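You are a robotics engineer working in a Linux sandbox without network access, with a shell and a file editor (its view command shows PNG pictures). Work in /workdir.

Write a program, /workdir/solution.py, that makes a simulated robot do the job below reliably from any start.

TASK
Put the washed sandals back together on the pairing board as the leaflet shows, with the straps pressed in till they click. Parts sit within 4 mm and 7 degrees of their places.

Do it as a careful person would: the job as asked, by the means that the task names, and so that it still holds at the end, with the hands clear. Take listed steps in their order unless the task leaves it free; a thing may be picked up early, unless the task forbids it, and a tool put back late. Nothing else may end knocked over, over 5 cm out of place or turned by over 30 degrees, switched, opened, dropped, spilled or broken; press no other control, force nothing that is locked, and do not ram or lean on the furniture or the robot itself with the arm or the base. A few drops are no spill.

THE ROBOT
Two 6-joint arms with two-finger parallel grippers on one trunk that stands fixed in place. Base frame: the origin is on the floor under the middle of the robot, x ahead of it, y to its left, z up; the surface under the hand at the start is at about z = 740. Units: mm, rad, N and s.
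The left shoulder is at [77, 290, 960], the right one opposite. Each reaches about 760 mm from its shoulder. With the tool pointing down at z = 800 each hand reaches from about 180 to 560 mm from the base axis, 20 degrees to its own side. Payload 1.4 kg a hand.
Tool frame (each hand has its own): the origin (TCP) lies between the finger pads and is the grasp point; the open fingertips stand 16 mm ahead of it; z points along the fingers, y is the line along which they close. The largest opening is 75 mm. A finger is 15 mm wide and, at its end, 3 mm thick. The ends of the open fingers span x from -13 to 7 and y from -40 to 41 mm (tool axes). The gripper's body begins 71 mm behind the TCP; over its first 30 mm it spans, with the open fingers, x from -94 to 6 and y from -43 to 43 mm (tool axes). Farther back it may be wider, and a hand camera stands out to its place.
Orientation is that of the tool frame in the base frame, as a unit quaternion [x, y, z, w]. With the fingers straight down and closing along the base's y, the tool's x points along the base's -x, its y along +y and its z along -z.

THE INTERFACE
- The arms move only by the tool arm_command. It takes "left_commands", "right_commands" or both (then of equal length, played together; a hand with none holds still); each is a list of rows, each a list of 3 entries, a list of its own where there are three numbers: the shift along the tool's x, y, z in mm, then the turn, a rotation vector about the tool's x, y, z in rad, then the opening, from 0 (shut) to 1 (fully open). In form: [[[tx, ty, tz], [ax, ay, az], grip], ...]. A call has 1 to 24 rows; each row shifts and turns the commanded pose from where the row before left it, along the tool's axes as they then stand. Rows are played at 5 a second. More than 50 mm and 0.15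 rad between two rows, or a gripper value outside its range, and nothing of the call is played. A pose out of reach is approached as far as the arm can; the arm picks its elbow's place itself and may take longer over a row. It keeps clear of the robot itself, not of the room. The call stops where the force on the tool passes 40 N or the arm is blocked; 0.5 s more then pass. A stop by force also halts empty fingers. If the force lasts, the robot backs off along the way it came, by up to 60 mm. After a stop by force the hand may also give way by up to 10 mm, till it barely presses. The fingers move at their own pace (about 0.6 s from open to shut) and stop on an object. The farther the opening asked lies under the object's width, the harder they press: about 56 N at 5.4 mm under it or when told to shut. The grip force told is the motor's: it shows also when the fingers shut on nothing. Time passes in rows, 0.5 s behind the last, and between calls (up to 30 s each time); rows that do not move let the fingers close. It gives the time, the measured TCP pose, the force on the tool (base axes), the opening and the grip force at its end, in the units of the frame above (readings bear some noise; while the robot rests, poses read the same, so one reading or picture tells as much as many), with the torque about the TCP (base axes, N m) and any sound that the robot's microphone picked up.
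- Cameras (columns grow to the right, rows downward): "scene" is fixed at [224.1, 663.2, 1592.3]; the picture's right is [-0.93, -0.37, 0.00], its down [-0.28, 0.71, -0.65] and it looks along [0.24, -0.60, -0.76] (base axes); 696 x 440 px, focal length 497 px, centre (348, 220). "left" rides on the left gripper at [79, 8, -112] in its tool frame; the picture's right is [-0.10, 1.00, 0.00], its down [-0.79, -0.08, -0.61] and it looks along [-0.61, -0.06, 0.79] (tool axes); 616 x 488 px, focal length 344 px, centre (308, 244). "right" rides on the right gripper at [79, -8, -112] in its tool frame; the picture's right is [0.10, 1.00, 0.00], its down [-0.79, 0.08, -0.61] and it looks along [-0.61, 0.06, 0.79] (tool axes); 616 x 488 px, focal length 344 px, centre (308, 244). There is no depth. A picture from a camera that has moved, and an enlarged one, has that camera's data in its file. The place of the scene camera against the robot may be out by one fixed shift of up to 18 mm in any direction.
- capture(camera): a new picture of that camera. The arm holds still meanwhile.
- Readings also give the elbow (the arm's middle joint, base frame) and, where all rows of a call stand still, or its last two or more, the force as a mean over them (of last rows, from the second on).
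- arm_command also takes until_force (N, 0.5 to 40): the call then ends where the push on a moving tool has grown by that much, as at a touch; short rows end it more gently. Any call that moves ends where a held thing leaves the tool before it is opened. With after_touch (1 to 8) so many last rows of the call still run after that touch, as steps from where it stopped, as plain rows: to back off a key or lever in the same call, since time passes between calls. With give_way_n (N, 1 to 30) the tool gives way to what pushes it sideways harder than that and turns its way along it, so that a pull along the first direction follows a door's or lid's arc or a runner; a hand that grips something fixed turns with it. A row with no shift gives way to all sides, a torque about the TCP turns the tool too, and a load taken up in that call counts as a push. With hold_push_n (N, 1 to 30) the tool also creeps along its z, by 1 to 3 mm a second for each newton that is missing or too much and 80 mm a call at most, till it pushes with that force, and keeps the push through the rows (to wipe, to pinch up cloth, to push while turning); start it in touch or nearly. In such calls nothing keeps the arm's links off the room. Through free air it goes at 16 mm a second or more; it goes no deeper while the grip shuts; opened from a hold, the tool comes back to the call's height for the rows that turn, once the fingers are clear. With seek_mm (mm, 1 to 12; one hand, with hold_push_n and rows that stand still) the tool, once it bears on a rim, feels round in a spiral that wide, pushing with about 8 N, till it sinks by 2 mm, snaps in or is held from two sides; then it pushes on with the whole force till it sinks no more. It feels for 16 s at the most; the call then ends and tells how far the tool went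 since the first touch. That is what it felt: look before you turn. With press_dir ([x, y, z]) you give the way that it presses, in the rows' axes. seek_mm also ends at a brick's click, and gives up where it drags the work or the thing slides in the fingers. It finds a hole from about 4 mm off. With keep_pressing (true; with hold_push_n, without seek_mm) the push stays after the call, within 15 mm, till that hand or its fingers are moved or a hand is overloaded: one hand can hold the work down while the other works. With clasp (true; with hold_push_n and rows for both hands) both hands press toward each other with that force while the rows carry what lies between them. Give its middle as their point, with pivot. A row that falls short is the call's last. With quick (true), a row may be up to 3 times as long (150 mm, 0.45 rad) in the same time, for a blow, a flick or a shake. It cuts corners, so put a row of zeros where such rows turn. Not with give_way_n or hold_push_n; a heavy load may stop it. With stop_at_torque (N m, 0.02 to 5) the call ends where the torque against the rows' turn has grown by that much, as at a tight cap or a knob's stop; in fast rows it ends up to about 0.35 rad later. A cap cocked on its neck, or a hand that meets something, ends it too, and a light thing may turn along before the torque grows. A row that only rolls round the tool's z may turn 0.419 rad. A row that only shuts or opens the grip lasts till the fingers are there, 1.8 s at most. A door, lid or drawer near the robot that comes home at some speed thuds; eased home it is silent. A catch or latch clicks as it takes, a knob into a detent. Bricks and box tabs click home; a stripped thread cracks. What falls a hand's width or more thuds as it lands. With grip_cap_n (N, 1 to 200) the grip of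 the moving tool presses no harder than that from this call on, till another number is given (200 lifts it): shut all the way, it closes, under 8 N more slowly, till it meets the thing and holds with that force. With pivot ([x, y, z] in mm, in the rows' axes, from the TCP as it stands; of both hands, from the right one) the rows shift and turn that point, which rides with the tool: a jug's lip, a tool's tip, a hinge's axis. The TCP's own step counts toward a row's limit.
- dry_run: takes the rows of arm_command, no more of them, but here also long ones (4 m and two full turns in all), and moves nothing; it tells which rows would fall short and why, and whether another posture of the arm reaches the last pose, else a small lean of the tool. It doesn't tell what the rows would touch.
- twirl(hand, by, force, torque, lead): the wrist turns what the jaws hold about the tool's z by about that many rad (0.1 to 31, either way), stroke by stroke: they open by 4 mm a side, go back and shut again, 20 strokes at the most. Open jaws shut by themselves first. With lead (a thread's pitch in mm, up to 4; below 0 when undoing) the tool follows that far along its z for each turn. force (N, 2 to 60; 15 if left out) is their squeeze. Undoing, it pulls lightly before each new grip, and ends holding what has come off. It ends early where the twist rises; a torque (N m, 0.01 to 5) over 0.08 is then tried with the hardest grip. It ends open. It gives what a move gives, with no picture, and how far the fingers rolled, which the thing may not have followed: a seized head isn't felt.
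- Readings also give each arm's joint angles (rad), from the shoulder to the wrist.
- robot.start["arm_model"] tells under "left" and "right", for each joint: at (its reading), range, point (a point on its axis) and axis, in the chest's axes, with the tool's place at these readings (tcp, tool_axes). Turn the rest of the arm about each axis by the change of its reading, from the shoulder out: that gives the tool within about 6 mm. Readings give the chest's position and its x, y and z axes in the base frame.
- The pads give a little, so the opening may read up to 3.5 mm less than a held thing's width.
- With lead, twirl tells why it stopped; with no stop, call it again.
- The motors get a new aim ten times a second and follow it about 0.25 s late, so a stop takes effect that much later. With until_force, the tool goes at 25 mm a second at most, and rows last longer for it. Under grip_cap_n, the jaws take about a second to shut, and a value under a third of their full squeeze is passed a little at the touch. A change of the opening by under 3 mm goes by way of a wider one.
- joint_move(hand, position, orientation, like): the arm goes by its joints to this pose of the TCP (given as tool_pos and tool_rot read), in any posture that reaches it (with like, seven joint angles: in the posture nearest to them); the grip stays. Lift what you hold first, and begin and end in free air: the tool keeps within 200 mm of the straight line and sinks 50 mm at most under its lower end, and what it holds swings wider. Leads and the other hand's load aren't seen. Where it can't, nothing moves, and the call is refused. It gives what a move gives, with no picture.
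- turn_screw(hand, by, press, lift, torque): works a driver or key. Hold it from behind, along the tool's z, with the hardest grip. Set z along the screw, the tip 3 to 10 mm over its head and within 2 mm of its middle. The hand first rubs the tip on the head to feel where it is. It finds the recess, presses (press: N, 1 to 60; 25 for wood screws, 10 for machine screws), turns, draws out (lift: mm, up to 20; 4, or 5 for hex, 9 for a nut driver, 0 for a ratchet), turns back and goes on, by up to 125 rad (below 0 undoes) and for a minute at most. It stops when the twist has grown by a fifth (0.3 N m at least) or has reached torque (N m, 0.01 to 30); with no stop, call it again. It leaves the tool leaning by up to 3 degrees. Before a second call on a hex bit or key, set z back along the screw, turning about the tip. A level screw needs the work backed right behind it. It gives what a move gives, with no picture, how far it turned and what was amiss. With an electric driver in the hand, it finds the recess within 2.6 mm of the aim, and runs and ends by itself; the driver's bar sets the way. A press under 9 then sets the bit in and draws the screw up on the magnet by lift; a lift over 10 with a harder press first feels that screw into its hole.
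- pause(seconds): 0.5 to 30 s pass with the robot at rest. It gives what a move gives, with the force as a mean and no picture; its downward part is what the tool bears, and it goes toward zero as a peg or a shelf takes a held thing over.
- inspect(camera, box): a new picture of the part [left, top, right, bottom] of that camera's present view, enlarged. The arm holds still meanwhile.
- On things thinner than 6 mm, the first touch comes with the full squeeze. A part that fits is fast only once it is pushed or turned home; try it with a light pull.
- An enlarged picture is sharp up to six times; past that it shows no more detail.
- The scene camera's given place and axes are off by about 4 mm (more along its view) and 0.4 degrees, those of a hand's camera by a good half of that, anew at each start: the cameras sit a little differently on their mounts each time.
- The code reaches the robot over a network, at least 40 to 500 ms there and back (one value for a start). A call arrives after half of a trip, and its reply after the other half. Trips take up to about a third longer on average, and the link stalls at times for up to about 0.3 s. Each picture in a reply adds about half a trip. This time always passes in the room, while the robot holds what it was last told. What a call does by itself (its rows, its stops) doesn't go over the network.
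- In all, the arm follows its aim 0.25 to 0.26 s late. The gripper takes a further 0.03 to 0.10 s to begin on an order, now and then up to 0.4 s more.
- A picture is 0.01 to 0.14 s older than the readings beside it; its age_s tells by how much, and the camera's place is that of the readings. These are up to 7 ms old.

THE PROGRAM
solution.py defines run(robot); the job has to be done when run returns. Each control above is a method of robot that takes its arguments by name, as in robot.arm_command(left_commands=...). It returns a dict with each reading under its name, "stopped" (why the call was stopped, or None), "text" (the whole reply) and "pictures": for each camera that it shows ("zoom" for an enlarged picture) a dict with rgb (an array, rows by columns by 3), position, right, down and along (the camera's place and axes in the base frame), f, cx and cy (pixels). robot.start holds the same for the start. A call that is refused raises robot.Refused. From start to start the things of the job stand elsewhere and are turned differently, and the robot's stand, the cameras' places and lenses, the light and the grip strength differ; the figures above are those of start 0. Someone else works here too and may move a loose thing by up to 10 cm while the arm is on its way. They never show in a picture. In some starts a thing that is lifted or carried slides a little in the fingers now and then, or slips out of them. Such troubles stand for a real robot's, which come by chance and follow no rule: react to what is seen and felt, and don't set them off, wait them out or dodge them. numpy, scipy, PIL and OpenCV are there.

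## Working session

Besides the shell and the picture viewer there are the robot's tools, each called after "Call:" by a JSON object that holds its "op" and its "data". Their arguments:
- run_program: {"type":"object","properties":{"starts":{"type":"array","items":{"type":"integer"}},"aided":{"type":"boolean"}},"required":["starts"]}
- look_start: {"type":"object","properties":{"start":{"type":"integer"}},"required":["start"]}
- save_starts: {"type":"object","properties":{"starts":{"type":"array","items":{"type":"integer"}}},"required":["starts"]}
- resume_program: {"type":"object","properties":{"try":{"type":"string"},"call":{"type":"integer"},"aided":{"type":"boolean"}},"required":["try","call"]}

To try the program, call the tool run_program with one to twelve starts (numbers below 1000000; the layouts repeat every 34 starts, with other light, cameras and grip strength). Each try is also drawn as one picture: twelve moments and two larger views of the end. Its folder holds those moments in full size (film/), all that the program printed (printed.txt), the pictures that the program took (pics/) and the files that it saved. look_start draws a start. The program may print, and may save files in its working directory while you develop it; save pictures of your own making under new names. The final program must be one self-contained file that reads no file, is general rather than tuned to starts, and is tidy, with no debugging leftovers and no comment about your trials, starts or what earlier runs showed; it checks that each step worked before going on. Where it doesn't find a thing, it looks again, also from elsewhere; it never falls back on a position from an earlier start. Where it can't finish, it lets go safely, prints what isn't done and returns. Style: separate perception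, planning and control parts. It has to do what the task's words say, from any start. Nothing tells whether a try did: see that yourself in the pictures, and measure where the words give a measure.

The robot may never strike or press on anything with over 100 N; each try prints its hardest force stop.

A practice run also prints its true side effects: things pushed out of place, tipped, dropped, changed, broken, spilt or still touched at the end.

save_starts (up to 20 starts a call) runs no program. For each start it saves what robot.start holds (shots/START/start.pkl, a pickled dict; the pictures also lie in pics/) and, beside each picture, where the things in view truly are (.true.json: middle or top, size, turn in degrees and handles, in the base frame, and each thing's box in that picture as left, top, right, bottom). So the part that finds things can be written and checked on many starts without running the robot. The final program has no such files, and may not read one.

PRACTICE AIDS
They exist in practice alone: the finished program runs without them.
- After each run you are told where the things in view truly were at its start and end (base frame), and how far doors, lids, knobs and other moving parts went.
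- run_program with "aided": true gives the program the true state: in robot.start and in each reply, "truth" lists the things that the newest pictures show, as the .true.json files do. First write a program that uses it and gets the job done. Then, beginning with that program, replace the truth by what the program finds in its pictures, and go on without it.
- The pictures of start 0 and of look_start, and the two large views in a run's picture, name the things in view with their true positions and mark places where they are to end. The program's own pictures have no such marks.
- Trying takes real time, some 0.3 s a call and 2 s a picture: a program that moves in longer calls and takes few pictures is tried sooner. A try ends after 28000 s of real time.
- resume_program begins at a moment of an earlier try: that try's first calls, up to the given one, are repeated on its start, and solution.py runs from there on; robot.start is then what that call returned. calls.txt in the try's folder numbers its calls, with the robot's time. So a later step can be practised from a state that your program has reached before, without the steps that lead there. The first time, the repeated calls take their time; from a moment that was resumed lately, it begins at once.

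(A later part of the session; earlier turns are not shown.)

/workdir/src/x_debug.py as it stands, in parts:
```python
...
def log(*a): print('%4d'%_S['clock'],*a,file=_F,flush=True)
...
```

```bash
cd /workdir && cat src/h_*.py
```

```text
# ======================================================================================
# Control: looking and moving about, picking things up and putting them down.
# ======================================================================================

# Points of the left half of the table that a survey looks at, in two rounds.
SURVEY_POINTS = [[(430, 80), (380, 340), (560, 360), (690, 300)], [(330, 40), (480, 540), (760, 320), (300, 480)]]
# The doubt about a part's pose for each radian that the closing fingers have to turn it.
TWISTED = np.array([6.0, 3.0, 3.0, 0.2, 0.1, 0.3])


def survey_views(turns):
    """Views of the whole table, as (hand, point, distance, from which side)."""
    return [(hand, np.array([x, y * SIDE[hand], TABLE_Z]), 400, turn * SIDE[hand])
            for turn in turns for points in SURVEY_POINTS for hand in HANDS for x, y in points]


def nearer_hand(point):
    return "left" if point[1] > 0 else "right"


def views_of(point, distance):
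    hand = nearer_hand(point)
    hands = [hand, OTHER[hand] if abs(point[1]) < 150 else hand, hand]
    return [(hand, np.array([*point[:2], TABLE_Z]), distance, turn * SIDE[hand])
            for hand, turn in zip(hands, (0, -1.0, 0.9))]


class Bench:
    """The robot with what it knows of its table."""

    def __init__(self, robot, kinds):
        self.robot, self.world, self.chance = robot, World(kinds), np.random.default_rng(0)
        self.arms = {hand: Arm(robot, self.world, hand, self.reset_aims) for hand in HANDS}
        self.first_pictures = {hand: Picture(robot.start["pictures"][hand]) for hand in HANDS}
        self.board, self.parked, self.taken_at = self.world.things[0], set(), {}
        for hand in HANDS:
            self.world.find_mount(hand, self.first_pictures[hand])

    def reset_aims(self):
        """At the start and after a stop of either arm, the aims of both are unknown."""
        for arm in self.arms.values():
            arm.reset_aim()

    def planner(self, thing=None):
        return Planner(self.world, thing, self.chance)

    def loose(self):
        return [thing for thing in self.world.riders(None) if thing is not self.board]

    def misfit(self, thing, T):
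        """A thing's shift and turn from a pose."""
        offsets = [offset_of(inv(T) @ self.world.pose_of(thing) @ twin) for twin in thing.kind.twins]
        return min(offsets, key=lambda offset: norm(offset[3:]))

    def picture(self, hand, points=None):
        """A new picture from a hand, enlarged on these points if there are any."""
        whole = self.first_pictures[hand]
        if points is None:
            return Picture(self.robot.capture(camera=hand)["pictures"][hand], whole.grey)
        pixels = whole.pixels(apply(inv(self.world.camera(hand)), points)).clip(0, whole.size)
        size = whole.size * np.clip(((np.ptp(pixels, axis=0) + 30) / whole.size).max(), 0.25, 1.0)
        corner = ((pixels.min(0) + pixels.max(0) - size) / 2).clip(0, whole.size - size)
        box = np.round([*corner, *(corner + size)]).astype(int).tolist()
        return Picture(self.robot.inspect(camera=hand, box=box)["pictures"]["zoom"], whole.grey)

    def look_round(self, hand):
        search = Search(self.world, hand, self.picture(hand))
        search.check_known([self.board] + self.loose(), self.loose())
        search.find_missing()

    def take_view(self, hand, *view):
        self.travel(hand, self.planner().viewpoint(hand, *view))
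        self.look_round(hand)

    def look_for_lost(self, hands=HANDS):
        """Look for missing things where they were last seen."""
        for thing in self.world.things:
            if thing.pose is None and thing.last_place is not None and nearer_hand(thing.last_place) in hands:
                for view in views_of(thing.last_place, 330):
                    if thing.pose is None:
                        self.take_view(*view)
                thing.last_place = None

    def survey(self, turns, enough, things):
        """Take one view of the table after another, till any or all of these things are found."""
        self.look_for_lost()
        for view in survey_views(turns):
            if enough(thing.pose is not None for thing in things):
                return
            self.take_view(*view)
            self.look_for_lost(view[:1])

    def travel(self, hand, joints, load=None):
        self.park(OTHER[hand])
        self.parked.discard(hand)
        arm = self.arms[hand]
        if load is None:
            arm.grip = 1.0
        arm.move(*self.planner(load).route(hand, joints), pace=42.0 if load is None else 30.0)

    def park(self, hand):
        if hand not in self.parked:
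            rest = hand_down((270, 450 * SIDE[hand], 960), 0.6 * SIDE[hand], 0.2)
            self.arms[hand].move(*self.planner().route(hand, solve_joints(hand, rest)[0]), still=2)
            self.parked.add(hand)

    def take_hold(self, thing, plan):
        """Go over a thing, see that it is still there, and close the fingers on it."""
        world, hand, arm, planned = self.world, plan.hand, self.arms[plan.hand], thing.pose
        self.travel(hand, self.planner(thing).raised(hand, drawn_up(planned @ plan.grasp, 28), 27))
        self.look_round(hand)
        if thing.pose is None or np.any(np.abs(self.misfit(thing, planned)) > 12 * FREE):
            raise Mishap("it is not where it was seen before")
        grasp = min((twin @ plan.grasp for twin in thing.kind.twins),
                    key=lambda G: norm(turn_of(inv(planned @ plan.grasp) @ thing.pose @ G)))
        arm.grip = plan.opening / FULL_OPENING
        self.reach_round(hand, thing, grasp)
        arm.set_fingers(0, rows=3)
        twist = abs(yaw_of(plan.twist))
        if not -4 < arm.opening - plan.width < 4 + 20 * twist or arm.opening < EMPTY_GRIP:
            world.forget(thing)
            raise Mishap("the fingers did not close on it")
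        self.taken_at[hand] = world.pose_of(hand)
        along_pads = offset_of(inv(self.taken_at[hand]) @ thing.pose @ grasp) * (1, 0, 1, 0, 1, 0)
        held = pose(*along_pads.reshape(2, 3)) @ inv(grasp) @ plan.twist
        world.put(thing, self.taken_at[hand] @ held, 1.5 * HELD + twist * TWISTED, hand)

    def lift(self, hand, thing):
        planner, here = self.planner(thing), self.world.pose_of(hand)
        thing.clicked = False
        self.arms[hand].move(planner.raised(hand, here, 25), planner.raised(hand, here, 45), pace=15.0)
        self.look_at_load(hand, thing, 2.0)

    def reach_round(self, hand, thing, grasp):
        """Bring the open fingers down on either side of a thing."""
        world, arm = self.world, self.arms[hand]
        slack = np.array([2.5, 3.5, 1.6] if thing.kind.flat else [3.5, 3.5, 3.0])
        short, held_up = np.zeros(6), 12.0
        for attempt in range(6):
            tool = thing.pose @ grasp
            above, goal = (world.joints_for(hand, drawn_up(tool, rise)) + short for rise in (16 + held_up, 0))
            if not np.isfinite(strain(goal, 0.5)):
                raise Mishap("it is too far away for this grasp")
            arm.follow([*paced([arm.joints, above], 12.0), above, *paced([above, goal], 12.0)], still=4)
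            held_up = max(0.0, (world.pose_of(hand) - tool)[2, 3] - 4)
            short += 0.7 * np.clip(world.joints_for(hand, drawn_up(tool, held_up)) - arm.joints, -0.03, 0.03)
            world.loosen(thing, RESTING + 0.2 * FREE)
            if not world.observe(hand, self.picture(hand), thing, 0.5):
                world.forget(thing)
                raise Mishap("it is not between the fingers")
            gap = (inv(thing.pose) @ world.pose_of(hand) - grasp)[:3, 3]
            if np.all(np.abs(gap) < slack * (1 + 0.15 * attempt)):
                return
        raise Mishap("the fingers do not get round it")

    def look_at_load(self, hand, thing, slide, base=None, points=None):
        """See how a held thing sits in the fingers now, and where its base is. False if that is not seen."""
        world = self.world
        if self.arms[hand].opening < EMPTY_GRIP:
            raise Mishap("it has slipped out of the fingers")
        picture = self.picture(hand, points)
        if base not in (None, self.board):
            world.loosen(base, slide * RESTING)
        base_seen = base is None or world.observe(hand, picture, base, 0.5)
        if not Search(world, hand, picture).find_load(thing, slide):
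            raise Mishap("it is not seen in the fingers")
        return base_seen or world.observe(hand, picture, base, 0.5)

    def put_down(self, hand, thing, goal, checked=True):
        """Carry a thing over a place and lower it till it rests on what is there."""
        world, arm, planner = self.world, self.arms[hand], self.planner(thing)
        points = apply(goal, thing.kind.underside)
        goal = shifted(goal, np.max(world.heights(points, [thing] + world.riders(thing)) - points[:, 2]) * UP)
        self.travel(hand, planner.raised(hand, goal @ inv(thing.pose), 35), thing)
        if checked:
            self.look_at_load(hand, thing, 1.0)
        tool = goal @ inv(thing.pose)
        lowest = apply(tool, np.vstack(hand_points(arm.opening)))[:, 2].min()
        arm.follow(paced([arm.joints, planner.raised(hand, tool, max(-2.0, TABLE_Z + 2 - lowest))], 10.0))
        if checked and world.pose_of(thing)[2, 3] - goal[2, 3] > max(0.0, TABLE_Z - lowest) + 10:
            raise Mishap("it has not come down")
        world.forget(thing)
        self.withdraw(hand)
        self.look_round(hand)

    def withdraw(self, hand):
        """Open the fingers, a little at first, draw them off the way they came onto the thing, and lift them."""
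        arm, planner = self.arms[hand], self.planner()
        arm.relax()
        arm.set_fingers(arm.opening + np.clip(2 * arm.opening, 8, 18), rows=2)
        here = self.world.pose_of(hand)
        taken_at = self.taken_at.pop(hand, here)
        off = here @ inv(taken_at) @ drawn_up(taken_at, 25)
        off[2, 3] = max(off[2, 3], here[2, 3] + 3)
        arm.move(planner.raised(hand, off, 0), planner.raised(hand, off, here[2, 3] + 55 - off[2, 3]), pace=15.0, still=2)
        arm.set_fingers(FULL_OPENING)

    def free_hands(self):
        """After a mishap: put down what is still held, and lift the hand clear."""
        for hand in set(HANDS) - self.parked:
            for thing in self.world.riders(hand):
                if self.arms[hand].opening > EMPTY_GRIP:
                    place = self.planner(thing).nearest_free_place(hand)
                    place = self.taken_at[hand] @ thing.pose if place is None else place
                    return self.put_down(hand, thing, place, checked=False)
                self.world.forget(thing)
            self.withdraw(hand)


# ======================================================================================
# Control: the job.
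# ======================================================================================

MOST_TRIES = 12
HOVER_GAP = 3.5
# After each miss, a part is aimed this far aside from where its seat is seen.
ASIDE = [(0, 0), (0, 0), (0, 0.9), (0, -0.9), (0.8, 0), (-0.8, 0), (0, 1.8), (0, -1.8)]
PUSHES, ROCKING = (4.0, 3.0, 3.0), (0.0, 0.045, -0.04)
UNDER_STRAPS = level([(x, 0) for x in STRAP_X.values()], 0)
SLOTS_IN_VIEW = level(oblong(-15, 0, 130, 110), 0)
SANDAL_IN_VIEW = np.vstack([level(oblong(0, 0, 210, 110), 0), level(oblong(10, 0, 90, 40), 72)])


class Fitting:
    """How a part goes down between pegs, rim or slots that are this deep.

    It has to pass through the pose `mouth`, counted from its seat, with its lowest edge within `play` in x and y,
    and is then dipped so much farther.
    """

    def __init__(self, depth, mouth, play, dip):
        self.depth, self.mouth, self.play, self.dip = depth, mouth, np.array(play), dip


BETWEEN_PEGS = Fitting(PEG_HEIGHT, pose((0, 0, 1.5)), (1.4, 1.4), 4.0)
INSIDE_RIM = Fitting(5.0, pose((0.8, 0, 6.9), (0, -0.028, 0)), (1.4, 0.7), 7.0)
INTO_SLOTS = Fitting(TAB_LENGTH, pose((0, 0, TAB_LENGTH)), (0.85, 0.85), 7.0)


class Seat:
    """Where a part belongs: its place on a base, and how it fits in there."""

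    def __init__(self, world, side, name, kind, base, place, fitting):
        self.world, self.side, self.name, self.kind, self.base = world, side, f"{side} {name}", kind, base
        self.place, self.fitting, self.tries = pose(place), fitting, 0

    @property
    def part(self):
        return next((thing for thing in self.world.riders(self.base) if thing.kind is self.kind), None)

    @property
    def done(self):
        return self.part is not None and (self.kind.flat or self.part.clicked)

    def moved(self, place, T):
        """A pose on the base, shifted and turned by T about this seat."""
        return self.place @ T @ inv(self.place) @ place


def leaflet_steps(world):
    """The seats of each step of the leaflet, in its order."""
    board, soles = world.things[0], dict(zip(HANDS, world.things[1:3]))
    yield [Seat(world, side, "sole", SOLES[side], board, (*SEAT * (1, SIDE[side]), 0), BETWEEN_PEGS) for side in HANDS]
    yield [Seat(world, side, "footbed", BEDS[side], soles[side], SOLE_FLOOR * UP, INSIDE_RIM) for side in HANDS]
    for name, colour in (("toe strap", YELLOW), ("instep strap", RED)):
        place = (STRAP_X[colour], 0, SOLE_HEIGHT - TAB_LENGTH)
        yield [Seat(world, side, name, STRAPS[colour], soles[side], place, INTO_SLOTS) for side in HANDS]


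class Job(Bench):
    def __init__(self, robot):
        kinds = [("board", BOARD)] + [(f"{side} sole", SOLES[side]) for side in HANDS]
        kinds += [(f"{side} footbed", BEDS[side]) for side in HANDS]
        kinds += [("toe strap", STRAPS[YELLOW])] * 2 + [("instep strap", STRAPS[RED])] * 2
        super().__init__(robot, kinds)
        self.steps = list(leaflet_steps(self.world))
        self.seats, self.sole_seats = sum(self.steps, []), dict(zip(HANDS, self.steps[0]))

    def run(self):
        self.guarded("survey", self.begin)
        for _ in range(3):
            while (seat := self.next_seat()) is not None:
                seat.tries += 1
                if not self.guarded(seat.name, self.advance, seat) and seat.tries % 2 == 0:
                    self.guarded("check", self.check_seats)
            self.guarded("check", self.check_seats)
            if self.next_seat() is None:
                break
        for hand in HANDS:
            self.guarded("parking", self.park, hand)
        empty = [seat.name for seat in self.seats if not seat.done]
        print("Not done: " + ", ".join(empty) if empty else "Both sandals are together.")

    def guarded(self, name, step, *args):
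        """Take a step. If it goes wrong, say so and get the hands free."""
        try:
            step(*args)
            return True
        except Mishap as mishap:
            print(f"{name}: {mishap}")
        for _ in range(3):
            try:
                self.free_hands()
                break
            except Mishap as mishap:
                print(f"{name}, letting go: {mishap}")
        return False

    def begin(self):
        self.reset_aims()
        self.survey([0.0], all, self.world.things)

    def next_seat(self):
        """An empty seat of the first step that is not done, unless that step has been given up."""
        for step in self.steps:
            empty = [seat for seat in step if not seat.done]
            if empty:
                seat = min(empty, key=lambda seat: seat.tries // 4)
                return seat if seat.tries < MOST_TRIES else None
        return None

    def home(self, seat):
        return self.world.pose_of(seat.base) @ seat.place

    def foot_heights(self, thing, seat):
        return apply(inv(self.home(seat)) @ self.world.pose_of(thing), thing.kind.feet)[:, 2]

    def sits(self, thing, seat):
        error, height = self.misfit(thing, self.home(seat)), self.foot_heights(thing, seat).max()
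        return norm(error[:2]) < 4 and abs(error[5]) < 0.1 and height < 0.65 * seat.fitting.depth

    def advance(self, seat):
        """Bring a seat's part one carry nearer to it."""
        if seat.part is not None:
            self.world.put(seat.part, self.world.pose_of(seat.part), FREE)
        thing = self.part_for(seat)
        sitting = self.sits(thing, seat)
        if sitting and (seat.kind.flat or thing.clicked):
            self.world.put(thing, thing.pose, FREE, seat.base)
            return
        plan, others = None, [other for other in self.loose() if other is not thing]
        in_the_way = [other for other in others if self.distance(other, seat.kind, self.home(seat)) < 8]
        if not in_the_way:
            plan = self.planner(thing).transfer(self.arrivals(seat, [0.0]), whim=0.3 * (seat.tries - 1))
            in_the_way = [other for other in others for T in (thing.pose, self.home(seat))
                          if self.distance(other, seat.kind, T) < 70]
        while plan is None and in_the_way:
            thing = in_the_way.pop(self.chance.integers(len(in_the_way)))
            plan = self.planner(thing).transfer()
        if plan is None:
            self.world.forget(self.part_for(seat))
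            raise Mishap("no hand can get at it")
        self.take_hold(thing, plan)
        if not plan.final:
            self.lift(plan.hand, thing)
            self.put_down(plan.hand, thing, plan.goal)
            return
        if sitting:
            self.look_closely(plan.hand, thing, seat, 1.0)
        else:
            self.carry_over(plan.hand, thing, seat)
        self.put_in(plan.hand, thing, seat)

    def distance(self, thing, kind, T):
        """About how far, seen from above, a thing is from a part of this kind at this pose."""
        own, other = apply(thing.pose, thing.kind.underside), apply(T, kind.underside)
        return norm((own[:, None] - other)[..., :2]).min()

    def part_for(self, seat):
        spare = [thing for thing in self.world.things if thing.kind is seat.kind and thing.carrier is None]
        self.survey([0.0, 0.9, -0.9], any, spare)
        found = [thing for thing in spare if thing.pose is not None]
        if not found:
            seat.tries += MOST_TRIES // 2
            raise Mishap("it was not found")
        return max(found, key=lambda thing: SIDE[seat.side] * thing.pose[1, 3] + 2000 * self.sits(thing, seat))

    def arrivals(self, seat, tilts):
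        """The poses in which a part may arrive at its seat."""
        T = shifted(self.home(seat), 4 * UP)
        return np.array([T @ pose(turn=(0, tilt, 0)) @ twin for twin in seat.kind.twins for tilt in tilts])

    def carry_over(self, hand, thing, seat):
        """Bring a part over its seat, so low that the seat is seen."""
        self.lift(hand, thing)
        for rise in (36, 24):
            tool = self.world.pose_of(seat.base) @ self.way_in(hand, thing, seat) @ inv(thing.pose)
            self.travel(hand, self.planner(thing).raised(hand, tool, rise), thing)
            if self.look_at_load(hand, thing, 1.0, seat.base):
                return

    def put_in(self, hand, thing, seat):
        world = self.world
        insert = {BETWEEN_PEGS: self.lay_sole, INSIDE_RIM: self.lay_footbed, INTO_SLOTS: self.press_strap}[seat.fitting]
        try:
            insert(hand, thing, seat, self.way_in(hand, thing, seat))
        except Mishap:
            if not thing.clicked:
                raise
        if seat.kind.flat:
            world.put(thing, world.pose_of(thing), 2 * FREE, seat.base)
        else:
            world.put(thing, self.home(seat), 0.5 * FREE, seat.base)
            self.centre_sandal(hand, self.sole_seats[seat.side])
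        self.withdraw(hand)
        if self.doubtful(hand, [seat if seat.kind.flat else self.sole_seats[seat.side]]):
            self.check_seats()

    def way_in(self, hand, thing, seat):
        """The pose on its base that a part can best be brought to, as it sits in the fingers."""
        tilts = [0.0, 0.03, -0.03] if seat.kind.flat else [0.0, 0.04, -0.04, 0.08, -0.08]
        goals = self.arrivals(seat, tilts)
        tools = goals @ inv(thing.pose)
        costs = strain(self.world.joints_for(hand, tools), 0.5) + 30 * np.tile(np.abs(tilts), len(seat.kind.twins))
        costs += self.planner(thing).ground.crowding(shifted(tools, 3 * UP), self.arms[hand].opening)
        if not np.isfinite(costs).any():
            raise Mishap("it sits too crookedly in the fingers")
        return inv(self.world.pose_of(seat.base)) @ shifted(goals[costs.argmin()], -4 * UP)

    def lay_sole(self, hand, thing, seat, place):
        """Set a sole down between its pegs, and again while it lands off their middle."""
        for attempt in range(7):
            heights = self.dip_in(hand, thing, seat, place)
            off = self.misfit(thing, self.home(seat))[:2]
            down = heights.mean() < 4 and heights.max() < seat.fitting.depth - 1.5
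            if down and norm(off) < 1.7 + 0.6 * attempt:
                return
            place = shifted(place, (*-0.4 * off.clip(-3, 3), 0))
        raise Mishap("it does not go down between the pegs")

    def lay_footbed(self, hand, thing, seat, place):
        """Lower a footbed into its sole heel first, so that the rim guides the rest of it."""
        def pressed_in():
            self.arms[hand].push_down(3.0)
            return self.look_closely(hand, thing, seat, 0.7).max() < seat.fitting.depth - 0.8

        for aside in ASIDE:
            if self.dip_in(hand, thing, seat, shifted(place, (*aside, 0))).min() < seat.fitting.depth - 1.8:
                if pressed_in():
                    return
                self.bring_home(hand, thing, seat, place)
                if pressed_in():
                    return
                self.arms[hand].relax()
        raise Mishap("it does not go into the sole")

    def press_strap(self, hand, thing, seat, place):
        """Dip a strap's tabs into their slots and press on it till it clicks, rocking it from tab to tab if need be."""
        def pressed_home():
            if self.foot_heights(thing, seat).max() < seat.fitting.depth - 1.5:
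                for roll in np.copysign(1, self.misfit(thing, self.home(seat))[1]) * np.array(ROCKING):
                    if not thing.clicked:
                        self.bring_home(hand, thing, seat, seat.moved(place, pose(turn=(roll, 0, 0))))
                        self.press_till_click(self.arms[hand], thing)
            return thing.clicked

        for aside in ASIDE:
            if pressed_home():
                return
            self.dip_in(hand, thing, seat, shifted(place, (*aside, 0)))
        if not pressed_home():
            raise Mishap("it does not click into its slots")

    def press_till_click(self, arm, strap):
        for force in PUSHES:
            if not strap.clicked:
                arm.push_down(force)
        arm.relax()

    def centre_sandal(self, hand, seat):
        """With a strap that has clicked still in the fingers, draw its sandal back to the middle between the pegs."""
        world, sole = self.world, seat.part
        for attempt in range(4):
            picture = self.picture(hand)
            if not (world.observe(hand, picture, self.board) and world.track(hand, picture, sole, [RESTING, 3 * FREE])):
                return
            off = apply(inv(self.home(seat)) @ world.pose_of(sole), UNDER_STRAPS) - UNDER_STRAPS
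            if norm(off[:, :2]).max() < 1.7 + 0.2 * attempt and off[:, 2].max() < 3:
                return
            self.bring_to(hand, self.home(seat) @ inv(world.pose_of(sole)) @ world.pose_of(hand))

    def bring_home(self, hand, thing, seat, place):
        """Go on to a part's place in its sole, drawing the sole half way back to the middle between the pegs."""
        sole = self.world.pose_of(seat.base)
        back = (self.home(self.sole_seats[seat.side]) - sole)[:3, 3] * (0.5, 0.5, 0)
        self.bring_to(hand, shifted(sole, back.clip(-1.5, 1.5)) @ place @ inv(thing.pose))

    def bring_to(self, hand, T):
        arm = self.arms[hand]
        arm.follow(np.linspace(arm.joints, self.world.joints_for(hand, T), 4)[1:], still=2)

    def dip_in(self, hand, thing, seat, place):
        """Line a part up just over its seat and dip it in. Gives how high its feet still are."""
        turn = self.line_up(hand, thing, seat, seat.moved(place, seat.fitting.mouth))
        if not thing.clicked:
            self.arms[hand].dip(turn)
        return self.look_closely(hand, thing, seat, 1.0)

    def line_up(self, hand, thing, seat, mouth):
        """Hover where the shoulder alone will take a part through this pose on its base. Gives the turn for that."""
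        world, arm, feet, fitting = self.world, self.arms[hand], thing.kind.feet, seat.fitting
        at_mouth = apply(inv(seat.place) @ mouth, feet)[:, 2]
        play = fitting.play + 0.17 * (at_mouth - at_mouth.min())[:, None] * thing.kind.flat
        wary = arm.swoop_lag is None
        for attempt in range(8):
            target = world.pose_of(seat.base) @ mouth
            goal = world.joints_for(hand, target @ inv(thing.pose))
            if not np.isfinite(strain(goal, 0.25)):
                raise Mishap("it has slid too far in the fingers")
            lever = -jacobian(hand, goal, target[:3, 3])[2, 1]
            arm.swoop(goal - SHOULDER * (fitting.depth - at_mouth.min() + HOVER_GAP + 2.5 * wary) / lever)
            heights = self.look_closely(hand, thing, seat, 0.3)
            target = world.pose_of(seat.base) @ mouth
            turn = (world.pose_of(thing)[2, 3] - target[2, 3]) / lever
            landing = inv(target) @ world.tool_at(hand, arm.joints + turn * SHOULDER) @ thing.pose
            miss = np.max(np.abs(apply(landing, feet) - feet)[:, :2] / play)
            if miss < 1 + 0.15 * attempt or heights.max() < fitting.depth - 2.5 or thing.clicked:
                return turn + fitting.dip / lever
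            wary = heights.min() < fitting.depth + 0.5
        raise Mishap("it cannot be lined up")

    def look_closely(self, hand, thing, seat, slide):
        """Look at a held part and its seat. Gives how high the part's feet still are."""
        points = None if seat.base is self.board else apply(self.home(seat), SLOTS_IN_VIEW)
        if not self.look_at_load(hand, thing, slide, seat.base, points):
            raise Mishap(f"the {seat.base.name} is not seen in its place")
        return self.foot_heights(thing, seat)

    def doubtful(self, hand, seats):
        """Those of these seats whose parts new pictures do not show in their places."""
        world, left = self.world, []
        world.observe(hand, self.picture(hand), self.board)
        for side in sorted({seat.side for seat in seats}):
            sole_seat = self.sole_seats[side]
            picture = self.picture(hand, apply(self.home(sole_seat), SANDAL_IN_VIEW))
            if sole_seat not in seats and sole_seat.part is not None:
                world.track(hand, picture, sole_seat.part, [RESTING, 3 * FREE])
            left += [seat for seat in seats if seat.side == side
                     and not (world.track(hand, picture, seat.part, [FREE]) and self.sits(seat.part, seat))]
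        return left

    def check_seats(self):
        """Look over the board. A part that is not seen in its place from any side counts as loose again."""
        world, seats = self.world, [seat for seat in self.seats if seat.part is not None]
        for hand, *view in views_of(self.board.pose[:3, 3], 300) if seats else ():
            self.travel(hand, self.planner().viewpoint(hand, *view))
            seats = self.doubtful(hand, seats)
            if not seats:
                return
            for seat in seats:
                world.loosen(seat.part, 4 * FREE)
        for seat in seats:
            print(f"{seat.name}: it does not sit in its place")
            world.put(seat.part, world.pose_of(seat.part), 3 * FREE)


def run(robot):
    Job(robot).run()
```

```bash
cd /workdir && cat L; echo; cat src/x_debug.py; ls runs/030_start150 2>/dev/null | head; ls runs | tail -16
```

```text
#!/bin/sh
# usage: ./L 019 [level]  level 0: headlines, 1: + in hand, 2: + details
for d in runs/$1*; do echo "== $d"; case ${2:-0} in 0) grep -E '^ *[0-9]+ ([A-Z]|  [A-Z])' $d/log.txt | grep -v "heard: snap'\]$";; 1) grep -E '^ *[0-9]+ {1,3}[A-Za-z]' $d/log.txt;; 2) grep -v '      p' $d/log.txt;; esac | cut -c1-170; done



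import time as _time, pickle as _pickle, traceback as _tb
from PIL import Image as _Image
np.set_printoptions(precision=1,suppress=True,linewidth=200)
_S=dict(n=0,clock=0,pic=None,fits=[],job=None,t0=_time.time(),calls=0,shots=[])
_F=open('log.txt','w')
def log(*a): print('%4d'%_S['clock'],*a,file=_F,flush=True)
def deg(v): return (offset_of(v) if np.ndim(v)==2 else v)*[1,1,1,57.3,57.3,57.3]
def _flush():
    pic=_S['pic']
    if pic is None: return
    im=np.ascontiguousarray(np.clip(pic.rgb*175,0,255).astype(np.uint8));text='%d'%_S['n']
    for n,f in _S['fits']:
        text+=' %s %.2f'%(n,f.share)
        o=getattr(f,'_outline',None)
        if o is None: continue
        for p in pic.pixels(apply(f.pose,o.points)): cv2.circle(im,tuple(np.round(p*16).astype(int).tolist()),12,(0,255,0) if f.share>.6 else (255,0,255),-1,cv2.LINE_AA,4)
    cv2.putText(im,text,(3,14),0,0.5,(255,255,255),3);cv2.putText(im,text,(3,14),0,0.5,(0,0,0),1)
    _S['shots'].append(cv2.imencode('.jpg',im[...,::-1],[cv2.IMWRITE_JPEG_QUALITY,80])[1]);_S['pic']=None;_S['fits']=[]
def short(t): return ['board','SL','SR','BL','BR','Y1','Y2','R1','R2'][(t.block.start-24)//6]
def wrapm(cls,name):
    def deco(fn):
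        old=getattr(cls,name)
        setattr(cls,name,lambda s,*a,**k:fn(old,s,*a,**k))
    return deco
@wrapm(Outline,'__init__')
def _(old,s,*a,**k): old(s,*a,**k);_S['outline']=s
@wrapm(Fit,'__init__')
def _(old,s,*a,**k): old(s,*a,**k);s._outline=_S['outline']
@wrapm(Arm,'take')
def _(old,s,r):
    _S['clock']=r['clock'];old(s,r)
    x=[l for l in r['text'].split('\n') if l and not l.startswith(('left_','right_','chest','clock','left joints','right joints','stops so far'))]
    if (x or r['stopped']) and r['clock']>0: log('TOLD',s.hand,r['stopped'],x)
class _Spy:
    def __init__(s,r): s.r=r;s.last={}
    def __getattr__(s,n):
        f=getattr(s.r,n)
        if n not in ('capture','inspect'): return f
        def g(**k):
            r=f(**k)
            if 'heard' in r['text']: log('TOLD in picture',r['text'])
            _S.setdefault('truth',{})[_S['n']+1]=r.get('truth')
            return r
        return g
@wrapm(Bench,'picture')
def _(old,s,hand,*a,**k):
    _flush();p=old(s,hand,*a,**k);_S['pic']=p;_S['n']+=1;w=s.world
    _S.setdefault('states',[]).append(dict(hand=hand,grey=p.grey,f=p.f,c=p.centre,errors=w.errors.copy(),cov=w.covariance.astype(np.float32),mount=dict(w.mount),joints=dict(w.joints),opening=dict(w.opening),things=[(t.pose,t.carrier if t.carrier is None or t.carrier in HANDS else w.things.index(t.carrier)) for t in w.things]))
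    return p
@wrapm(World,'fit')
def _(old,s,hand,pic,t,*a,**k): f=old(s,hand,pic,t,*a,**k);_S['last']=f;return f
@wrapm(World,'observe')
def _(old,s,hand,pic,t,*a,**k):
    ok=old(s,hand,pic,t,*a,**k);f=_S['last'];_S['fits'].append((short(t),f))
    log('      p%d'%_S['n'],hand[0],short(t),'%.2f/%d'%(f.share,f.count),deg(inv(f.guess)@f.pose),'' if ok else 'UNSEEN');return ok
@wrapm(Search,'identify')
def _(old,s,things,*a):
    ok=old(s,things,*a)
    for t in things:
        if t.pose is not None: _S['fits'].append((short(t),_S['last']));log('   p%d found'%_S['n'],short(t),apply(t.pose,t.kind.middle),'yaw %.0f tilt %.0f share %.2f'%(np.degrees(yaw_of(t.pose)),np.degrees(tilt_of(t.pose)),_S['last'].share))
    return ok
@wrapm(Search,'find_load')
def _(old,s,t,*a):
    was=t.pose;_S['learnt']=None;ok=old(s,t,*a);f=_S['learnt'] or _S['last'];_S['fits'].append((short(t),f));d=deg(inv(was)@t.pose)
    log('      p%d'%_S['n'] if ok and abs(d).max()<3 else '  SLID p%d'%_S['n'],'load',short(t),'%.2f/%d'%(f.share,f.count),d,'' if ok else 'UNSEEN');return ok
@wrapm(World,'learn')
def _(old,s,f): _S['learnt']=f;old(s,f)
@wrapm(World,'forget')
def _(old,s,t): log('    forget',short(t),_tb.extract_stack()[-3].name);old(s,t)
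@wrapm(Bench,'take_hold')
def _(old,s,t,p):
    M=t.pose@p.grasp
    log('PICK',short(t),p.hand,'cost %.1f final %d'%(p.cost,p.final),'at %.0f'%p.grasp[0,3],'lean %.0f cant %.0f tw %.0f'%(np.degrees(np.arctan2(-M[2,0],-M[2,2])),np.degrees(np.arcsin(M[2,1])),np.degrees(yaw_of(p.twist))),'from %.0f,%.0f,%.0f'%(*t.pose[:2,3],np.degrees(yaw_of(t.pose))),'to %.0f,%.0f,%.0f'%(*p.goal[:2,3],np.degrees(yaw_of(p.goal))))
    n=_S['n'];old(s,t,p);log('  in hand',min([deg(w@inv(p.twist)@p.grasp@t.pose) for w in t.kind.twins],key=lambda e:norm(e[3:])),'width',s.arms[p.hand].opening,'reaches',_S['n']-n-2)
@wrapm(Job,'look_closely')
def _(old,s,h,t,seat,*a):
    z=old(s,h,t,seat,*a);who=_tb.extract_stack()[-3].name;_S['seq']=_S.get('seq','')+('s' if who=='line_up' else 'D')
    log('    p%d'%_S['n'],who,deg(s.misfit(t,s.home(seat))),'feet %.1f..%.1f'%(z.min(),z.max()));return z
@wrapm(Job,'bring_to')
def _(old,s,*a): _S['seq']+='b';old(s,*a)
@wrapm(Job,'centre_sandal')
def _(old,s,h,seat): _S['seq']+='/';old(s,h,seat);log('  centred',deg(s.misfit(seat.part,s.home(seat))))
@wrapm(Arm,'push_down')
def _(old,s,f): _S['seq']+='P';old(s,f)
@wrapm(Job,'sits')
def _(old,s,t,seat):
    r=old(s,t,seat)
    if _tb.extract_stack()[-3].name=='doubtful': log('    sits' if r else '  SITS NOT',short(t),deg(s.misfit(t,s.home(seat))))
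    return r
@wrapm(Job,'put_in')
def _(old,s,h,t,seat):
    _S['seq']=''
    try: old(s,h,t,seat)
    finally: log('PUT_IN',short(t),seat.part is not None,_S['seq'],deg(s.misfit(t,s.home(seat))) if t.pose is not None and seat.base.pose is not None else '');log('    drag',s.arms[h].drag*1e3,'sag',s.arms[h].sag*1e3)
@wrapm(Job,'check_seats')
def _(old,s): n=_S['n'];old(s);log('CHECK views',_S['n']-n,'empty',[q.name for q in s.seats if q.part is None][:2])
@wrapm(Mishap,'__init__')
def _(old,s,*a): old(s,*a);log('MISHAP p%d'%_S['n'],*a)
_run=run
def run(robot):
    try: _run(_Spy(robot))
    finally:
        _flush();_pickle.dump((_S['shots'],_S.get('states'),_S.get('truth')),open('dbg.pkl','wb'));log('END pics',_S['n'],'real %.0f cpu %.0f'%(_time.time()-_S['t0'],_time.process_time()))
_G=open('moves.txt','w')
@wrapm(Arm,'play')
def _(old,s,aims):
    aims=np.array(aims);who=[f.name for f in _tb.extract_stack() if f.name not in ('_','<lambda>')][-3:]
    try: old(s,aims)
    finally:
        T=tool_pose(s.hand,s.joints);A=tool_pose(s.hand,s.aim)
        print('%5.1f'%_S['clock'],s.hand[0],'>'.join(who)[-32:].rjust(32),np.round((s.aim-s.joints)*1e3).astype(int),'xyz',T[:3,3],'d',(A-T)[:3,3],'F',np.round(s.reply[s.hand+'_contact_force']).astype(int),'elb %.2f'%aims[:,2].min(),'room %.2f'%joint_room(aims).min(),'sag',np.round(s.sag*1e3).astype(int),file=_G,flush=True)
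calls.txt
dbg.pkl
film
film.png
log.txt
moves.txt
pics
printed.txt
solution.py
029_start132
029_start134
030_start136
030_start137
030_start141
030_start143
030_start144
030_start145
030_start150
030_start156
030_start157
030_start158
030_start161
030_start165
031_start157
031_start161
```

```bash
cd /workdir && tail -30 runs/031_start161/log.txt | cut -c1-200; echo; sed -n '/^ 440 /,/^ 489 /p' runs/031_start157/log.txt | cut -c1-200; cat runs/031_start157/printed.txt | head -20
```

```text
 601       p112 r board 0.92/135 [ 0.6  0.6  0.6 -0.  -0.2  0.1] 
 601       p112 r SR 0.82/99 [-0.2  0.5 -0.2  0.1  0.   0.2] 
 601   centred [-0.1 -0.9  0.7  0.3  0.3 -0.1]
 619 FORCED pop R2 3 False
 621 TOLD right None ['heard: pop']
 622 TOLD right None ['heard: snap']
 625       p113 r board 0.95/124 [ 0.5  1.   0.5 -0.2 -0.3 -0.2] 
 625       p114 r SR 0.74/147 [-2.   0.2  0.   0.3  0.   0.3] 
 625     sits SR [-2.  -0.7  0.7  0.6  0.4  0.2]
 625 PUT_IN R2 True ssDbP/bbbb [ 0.  0. -0. -0.  0.  0.]
 625     drag [ 4.2 22.7 16.8 12.3 10.6 10.2] sag [-1.4  3.7 -3.9 -2.4  0.4 -3. ]
 633       p115 r board 0.99/110 [ 1.5  0.2  1.2  0.1 -0.1  0. ] 
 633       p116 r SL 0.86/126 [-0.2 -0.6  0.2  0.7 -0.1 -0. ] 
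 633     sits SL [-2.6 -1.9  1.2  0.  -0.   0.4]
 633       p116 r BL 0.63/92 [-0.3  0.4 -0.4 -0.6 -0.1  0.2] 
 633     sits BL [-1.5 -0.4  0.4 -0.9  0.4  0.1]
 633       p116 r Y1 0.95/116 [ 0.   0.   0.  -0.4 -0.  -0. ] 
 633     sits Y1 [-0.2  0.1  0.   0.1  0.5  0. ]
 633       p116 r R1 0.98/141 [ 0.2  0.1 -0.2 -0.2  0.3 -0.1] 
 633     sits R1 [ 0.2  0.1 -0.1 -0.2  0.3 -0.1]
 633       p117 r SR 0.76/142 [-0.5  0.4  0.4 -0.8 -0.3 -0.2] 
 633     sits SR [-2.5 -0.3  1.1 -0.3  0.1  0.1]
 633       p117 r BR 0.78/104 [-0.3  0.4 -0.2  0.4  0.1  0.3] 
 633     sits BR [-1.6  0.   0.4  1.1  0.4 -0.2]
 633       p117 r Y2 0.94/90 [ 0.2 -0.2 -0.   0.1  0.1  0. ] 
 633     sits Y2 [ 0.2 -0.2 -0.   0.1  0.1  0.1]
 633       p117 r R2 0.98/149 [ 0.5 -0.2 -0.2  0.4 -0.1  0.1] 
 633     sits R2 [ 0.5 -0.2 -0.2  0.4 -0.1  0.1]
 633 CHECK views 3 empty []
 639 END pics 117 real 485 cpu 51

 440       p88 r board 0.91/129 [ 1.7  1.8  1.7  0.1 -0.3  0.1] 
 440       p89 r SR 0.80/186 [-2.  -0.4 -0.5  0.2 -0.3 -1.5] 
 440     sits SR [-0.9 -1.7  1.1 -0.1  0.2 -1.5]
 440 PUT_IN Y2 True ssDbP/bb [ 0. -0. -0.  0.  0.  0.]
 440     drag [ 4.8 21.7 18.5 11.8 11.9  9.8] sag [ -2.9   3.1 -10.2  -0.9   2.5  -0.1]
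 440 PICK Y2 right cost 1.3 final 1 at -0 lean -14 cant 10 tw 0 from 564,-94,1 to 564,-94,1
 444       p90 r board 0.93/113 [ 0.6  0.2  0.7 -0.1 -0.1  0.1] 
 444       p90 r Y2 0.07/5 [ 1.4 -0.8  0.  -0.5  1.4  0.3] UNSEEN
 444     forget Y2 check_known
 444    p90 found Y2 [577.5 -88.8 789.4] yaw -19 tilt 89 share 0.93
 444 MISHAP p90 it is not where it was seen before
 457       p91 r board 0.95/87 [ 3.1 -1.3  2.  -0.  -0.3  0. ] 
 457       p92 r SL 0.96/248 [-0.1 -0.5  0.6  0.1  0.2  0. ] 
 457     sits SL [ 1.4 -1.4  1.2 -0.1  0.2  0. ]
 457       p92 r BL 0.91/153 [-0.3  0.4 -0.1 -0.4 -0.  -0.3] 
 457     sits BL [-0.8 -0.8  0.1 -0.5  0.2 -0.4]
 457       p92 r Y1 0.99/101 [-0.1  0.1  0.2  0.3  0.2 -0.2] 
 457     sits Y1 [-0.1  0.1  0.2  0.3  0.2 -0.2]
 457       p93 r SR 0.96/281 [-0.6  0.3  0.4 -0.1  0.  -0. ] 
 457     sits SR [-1.4 -1.4  1.4 -0.1  0.2 -1.5]
 457       p93 r BR 0.96/160 [ 1.8  1.3 -0.6  1.  -0.3  0.2] 
 457     sits BR [-0.3  0.7  0.1  1.2 -0.2 -0.2]
 457 CHECK views 3 empty ['right toe strap', 'left instep strap']
 457 PICK Y2 right cost 3.3 final 0 at 14 lean 49 cant -0 tw 0 from 600,-96,-19 to 452,-229,-90
 463       p94 r Y2 0.99/133 [ 1.3 -3.3 -1.2 -0.7 -0.8 -0. ] 
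 463       p94 r R1 0.99/70 [-0.7 -0.5  0.1 -0.  -0.1 -0.2] 
 467       p95 r Y2 0.95/74 [ 0.3 -0.7 -0.1 -0.2  0.1  0.1] 
 468   in hand [ 1.2  0.1  1.1 -0.   0.1 -0. ] width 4.2 reaches 0
 471   SLID p96 load Y2 0.87/82 [ 3.9  1.1  2.1  2.1 -3.8 -1.7] 
 480       p97 load Y2 0.87/83 [-0.4  0.  -0.2  0.2 -0.1  0.2] 
 483     forget Y2 put_down
 489    p98 found Y2 [ 453.1 -231.7  763.6] yaw 91 tilt 0 share 0.95
right toe strap: it is not where it was seen before
Both sandals are together.
```

```bash
cd /workdir && cat > tmp/off.py <<'E'
import re,glob,sys,numpy as np
for d in sorted(sum([glob.glob('runs/%s*'%a) for a in sys.argv[1:]],[])):
    last={};mx=0
    for l in open(d+'/log.txt'):
        m=re.search(r'(sits|SITS NOT) (\w+) \[(.*)\]',l)
        if m:
            last[m[2]]=np.array(m[3].split(),float)
            if m[2][0]=='S': mx=max(mx,np.hypot(*last[m[2]][:2]))
    try: print(d[5:],' '.join('%s %.1f bed %.1f'%(s,np.hypot(*last['S'+s][:2]),np.hypot(*(last['S'+s]+last['B'+s])[:2])) for s in 'LR'),'max sole %.1f'%mx)
    except KeyError: print(d,'-')
E
python3 tmp/off.py 030 031 027 028; cat src/f_plan.py | sed -n 1,140p
```

```text
027_start105 L 1.3 bed 2.5 R 0.4 bed 0.3 max sole 7.2
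027_start106 L 1.3 bed 2.0 R 3.1 bed 4.0 max sole 3.1
027_start112 L 2.6 bed 3.0 R 2.7 bed 3.5 max sole 2.7
027_start119 L 1.3 bed 0.2 R 1.5 bed 3.0 max sole 2.2
027_start120 L 0.9 bed 1.7 R 0.5 bed 1.6 max sole 7.2
027_start125 L 1.0 bed 1.8 R 0.9 bed 0.7 max sole 3.1
028_start104 L 2.0 bed 2.8 R 0.6 bed 1.9 max sole 2.1
028_start113 L 1.7 bed 2.4 R 0.2 bed 1.3 max sole 2.3
028_start117 L 1.1 bed 1.8 R 1.4 bed 3.4 max sole 2.2
028_start118 L 0.7 bed 0.1 R 1.6 bed 2.4 max sole 1.6
028_start121 L 1.2 bed 2.8 R 1.2 bed 1.1 max sole 1.5
028_start128 L 1.1 bed 2.7 R 0.9 bed 2.3 max sole 1.4
028_start132 L 1.7 bed 2.2 R 0.6 bed 0.7 max sole 1.8
028_start135 L 1.5 bed 1.3 R 1.0 bed 0.9 max sole 2.1
030_start136 L 1.2 bed 1.8 R 1.5 bed 2.5 max sole 2.8
030_start137 L 1.9 bed 2.6 R 1.7 bed 3.6 max sole 2.2
030_start141 L 1.6 bed 2.8 R 1.2 bed 2.7 max sole 1.9
030_start143 L 0.7 bed 3.0 R 0.7 bed 2.2 max sole 1.6
030_start144 L 1.3 bed 1.5 R 0.7 bed 1.6 max sole 1.5
030_start145 L 1.9 bed 3.0 R 1.8 bed 1.7 max sole 2.6
030_start150 L 1.5 bed 2.8 R 1.5 bed 0.6 max sole 1.8
030_start156 L 2.2 bed 2.1 R 0.9 bed 0.3 max sole 2.5
030_start157 L 0.3 bed 1.1 R 1.8 bed 1.5 max sole 1.8
030_start158 L 2.0 bed 2.1 R 0.5 bed 1.4 max sole 2.0
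030_start161 L 0.6 bed 1.2 R 1.7 bed 1.1 max sole 2.0
030_start165 L 1.4 bed 2.9 R 1.1 bed 2.1 max sole 2.7
031_start157 L 2.2 bed 2.6 R 1.2 bed 2.2 max sole 2.3
031_start161 L 3.2 bed 4.7 R 2.5 bed 4.1 max sole 3.2
# ======================================================================================
# Planning: how each sort of part may be gripped.
# ======================================================================================

FULL_OPENING, EMPTY_GRIP = 75.0, 1.0
FINGERTIP = np.array([(6.4, 0.0, 15.0), (-6.5, 0.0, 15.0)])
HALF_TURN = pose(turn=(0, 0, np.pi))
YAWS = np.arange(24) * np.pi / 12
TWISTS = np.radians([0, 15, -15, 26, -26])
# Where along a sole or a footbed it may be gripped, how deep, and at what cost.
SOLE_STATIONS = [(-48, 9.0, 0.0)]
BED_STATIONS = [(-18, 7.3, 0.0), (-36, 7.3, 0.5), (-55, 7.3, 2.0), (38, 7.3, 3.0), (-18, 5.0, 1.5), (-42, 5.0, 4.0)]
# How far from upright a part is put down that stood upright, lay on its side or lay on its back.
RIGHTING = (0.0, 0.1, np.pi / 2 + 0.35)

# The tool's pose on a part, the width between the fingers, a cost, and whether the part can be seated so.
Grasp = namedtuple("Grasp", "pose width cost seats", defaults=[True])


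def grasp_from_above(x, y, top, depth, yaw, lean):
    """The tool's pose with the fingertips about x, y and reaching so deep below a top."""
    T = hand_down((0, 0, 0), yaw, lean)
    return shifted(T, (*((x, y) - apply(T, (3 * lean, 0, 11))[:2]), top - depth - apply(T, FINGERTIP)[:, 2].min()))


def flat_grasps(outline, top, mirrored, stations):
    """Grasps across a sole or a footbed."""
    inner, outer = outline[:15], outline[:13:-1]
    for x, depth, cost in stations:
        right, left = (np.interp([x - 5, x + 5], *flank.T) for flank in (inner, outer))
        middle = (left + right) / (-2 if mirrored else 2)
        for turn in (0, np.pi):
            for lean in np.radians(np.arange(0, 46, 5)):
                yaw = np.arctan2(middle[1] - middle[0], 10) + turn
                T = grasp_from_above(x, middle.mean(), top, depth, yaw, lean)
                yield Grasp(T, np.mean(left - right), cost + 2 * lean ** 2)


def strap_grasps(colour):
    """Grasps of a standing strap: across its width at the pad or, to move the narrow one, across its whole arch."""
    for yaw in (np.pi / 2, -np.pi / 2):
        for cant in np.radians([0, 5, -5, 10, -10, 15, -15, 22, -22]):
            for lean in np.radians(np.arange(-14, 64, 7)):
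                T = pose(turn=(0, 0, yaw)) @ pose(turn=(cant, 0, 0)) @ hand_down((0, 0, 0), 0, lean)
                T = shifted(T, (0, 0, STRAP_TOP[colour] - 4) - apply(T, (-2, 0, 2)))
                yield Grasp(T, BAND_WIDTH, 1.2 * lean ** 2 + 3 * abs(cant) + 14 * cant ** 2)
    for yaw in (0, np.pi) if colour == RED else ():
        for lean in np.radians(np.arange(0, 50, 7)):
            yield Grasp(grasp_from_above(2 * np.cos(yaw), 0, STRAP_TOP[colour], 30, yaw, lean), 68.5, 1.0 + lean ** 2, False)


def side_grasps(colour):
    """Grasps of a strap that lies on its side: anywhere along its arch to move it, slanting at a leg to stand it up."""
    to_strap, arch = inv(pose(BAND_WIDTH / 2 * UP, (0, -np.pi / 2, 0))), strap_arch(colour)
    for k in (1, 2, 3, 4, 6, 8, 9, 10, 11):
        (y, z), (dy, dz) = arch[k] + (0, 2.0 * (k == 6)), arch[k + 1] - arch[k - 1]
        for yaw in np.arctan2(dy, -dz) + np.array([0, np.pi]):
            for lean in np.radians([5, 25, 44]):
                T = to_strap @ grasp_from_above(-z, y, BAND_WIDTH, 14, yaw, lean)
                yield Grasp(T, 9.0 if k == 6 else 5.5, 1 + lean + 2 * (k != 6), False)
    for side in (1, -1):
        for lean in np.radians([46, 50]):
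            slope = side * (0.11 if colour == YELLOW else 0.04)
            T = to_strap @ grasp_from_above(-13, side * (STRAP_SPAN[colour] - 1), BAND_WIDTH, 15, slope, lean)
            yield Grasp(T, 4.5, 0.0, False)


def back_grasps(colour):
    """Grasps of a strap that lies on its pad, at the end of a leg."""
    top = STRAP_TOP[colour]
    for side in (1, -1):
        for yaw in (0, np.pi):
            for lean in np.radians([-28, -21, 0, 20, 35, 42, 49, 56]):
                T = pose(top * UP, (0, np.pi, 0)) @ grasp_from_above(0, side * STRAP_SPAN[colour], top, 17, yaw, lean)
                yield Grasp(T, 4.0, lean ** 2, False)


def turned(rest, yaws):
    return [pose(turn=yaw * UP) @ rest for yaw in yaws]


class Kind:
    """One sort of thing: its shape, the hue and area it is found by, and the ways in which it may lie.

    Each of these `ways` is a quarter turn farther from upright than the one before. `twins` are the turns that
    leave the thing the same.
    """

    def __init__(self, shape, hue, area, ways, twins=()):
        self.shape, self.hue, self.area, self.twins = shape, hue, area, [np.eye(4), *twins]
        self.rests = [turned(self.tipped(k * np.pi / 2), yaws) for k, (yaws, _) in enumerate(ways)]
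        self.grasps = [list(grasps) for _, grasps in ways]
        self.middle, self.height = (shape.corners.min(0) + shape.corners.max(0)) / 2, np.ptp(shape.corners[:, 2])
        self.flat, self.feet = self.height < 30, shape.corners[shape.corners[:, 2] < 0.1]
        self.underside = np.vstack([self.feet * share for share in (1, 0.7, 0.3)]) if self.flat else shape.corners

    def tipped(self, angle):
        """The pose in which the thing touches the ground when it is tipped backward by this angle."""
        T = pose(turn=(0, -angle, 0))
        return shifted(T, -apply(T, self.shape.corners)[:, 2].min() * UP)

    def way_of(self, T):
        return min(round(tilt_of(T) / (np.pi / 2)), len(self.rests) - 1)


def sole_kind(mirrored):
    return Kind(sole_shape(mirrored), BLUE, 11500, [(YAWS, flat_grasps(FOOT, SOLE_HEIGHT, mirrored, SOLE_STATIONS))])


def footbed_kind(mirrored):
    grasps = flat_grasps(inset(FOOT, BED_INSET), BED_HEIGHT, mirrored, BED_STATIONS)
    return Kind(footbed_shape(mirrored), CORK, 8500, [(YAWS, grasps)])


def strap_kind(colour):
    ways = [(YAWS[:12], strap_grasps(colour)), (YAWS, side_grasps(colour)), (YAWS[:12], back_grasps(colour))]
    return Kind(strap_shape(colour), colour, 1500, ways, [HALF_TURN])


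BOARD = Kind(board_shape(), CORK, 45000, [((-0.12, 0, 0.12), [])])
SOLES = {side: sole_kind(side == "right") for side in HANDS}
BEDS = {side: footbed_kind(side == "right") for side in HANDS}
STRAPS = {colour: strap_kind(colour) for colour in (YELLOW, RED)}


# ======================================================================================
# Planning: room for the hand, which grasp by which arm, and the way there.
# ======================================================================================

# Till the board is seen, the hands keep clear of leaflets as near as those behind a board here.
NEAREST_BOARD = np.array([420.0, 0.0, TABLE_Z])
TRUNK_FRONT = 170.0
FREE_VIEW = np.array([-0.31, 0.0, 0.95])
CELL, GRID_CORNER, GRID_SIZE = 3.0, np.array([-100.0, -960.0]), (380, 640)


def hand_points(opening):
    """Points strewn over the fingers' ends, and over the rest of the hand with its camera."""
    def section(z):
        x0, x1, y1 = (np.interp(z, FINGER[:, 0], FINGER[:, k]) for k in (1, 2, 4))
```

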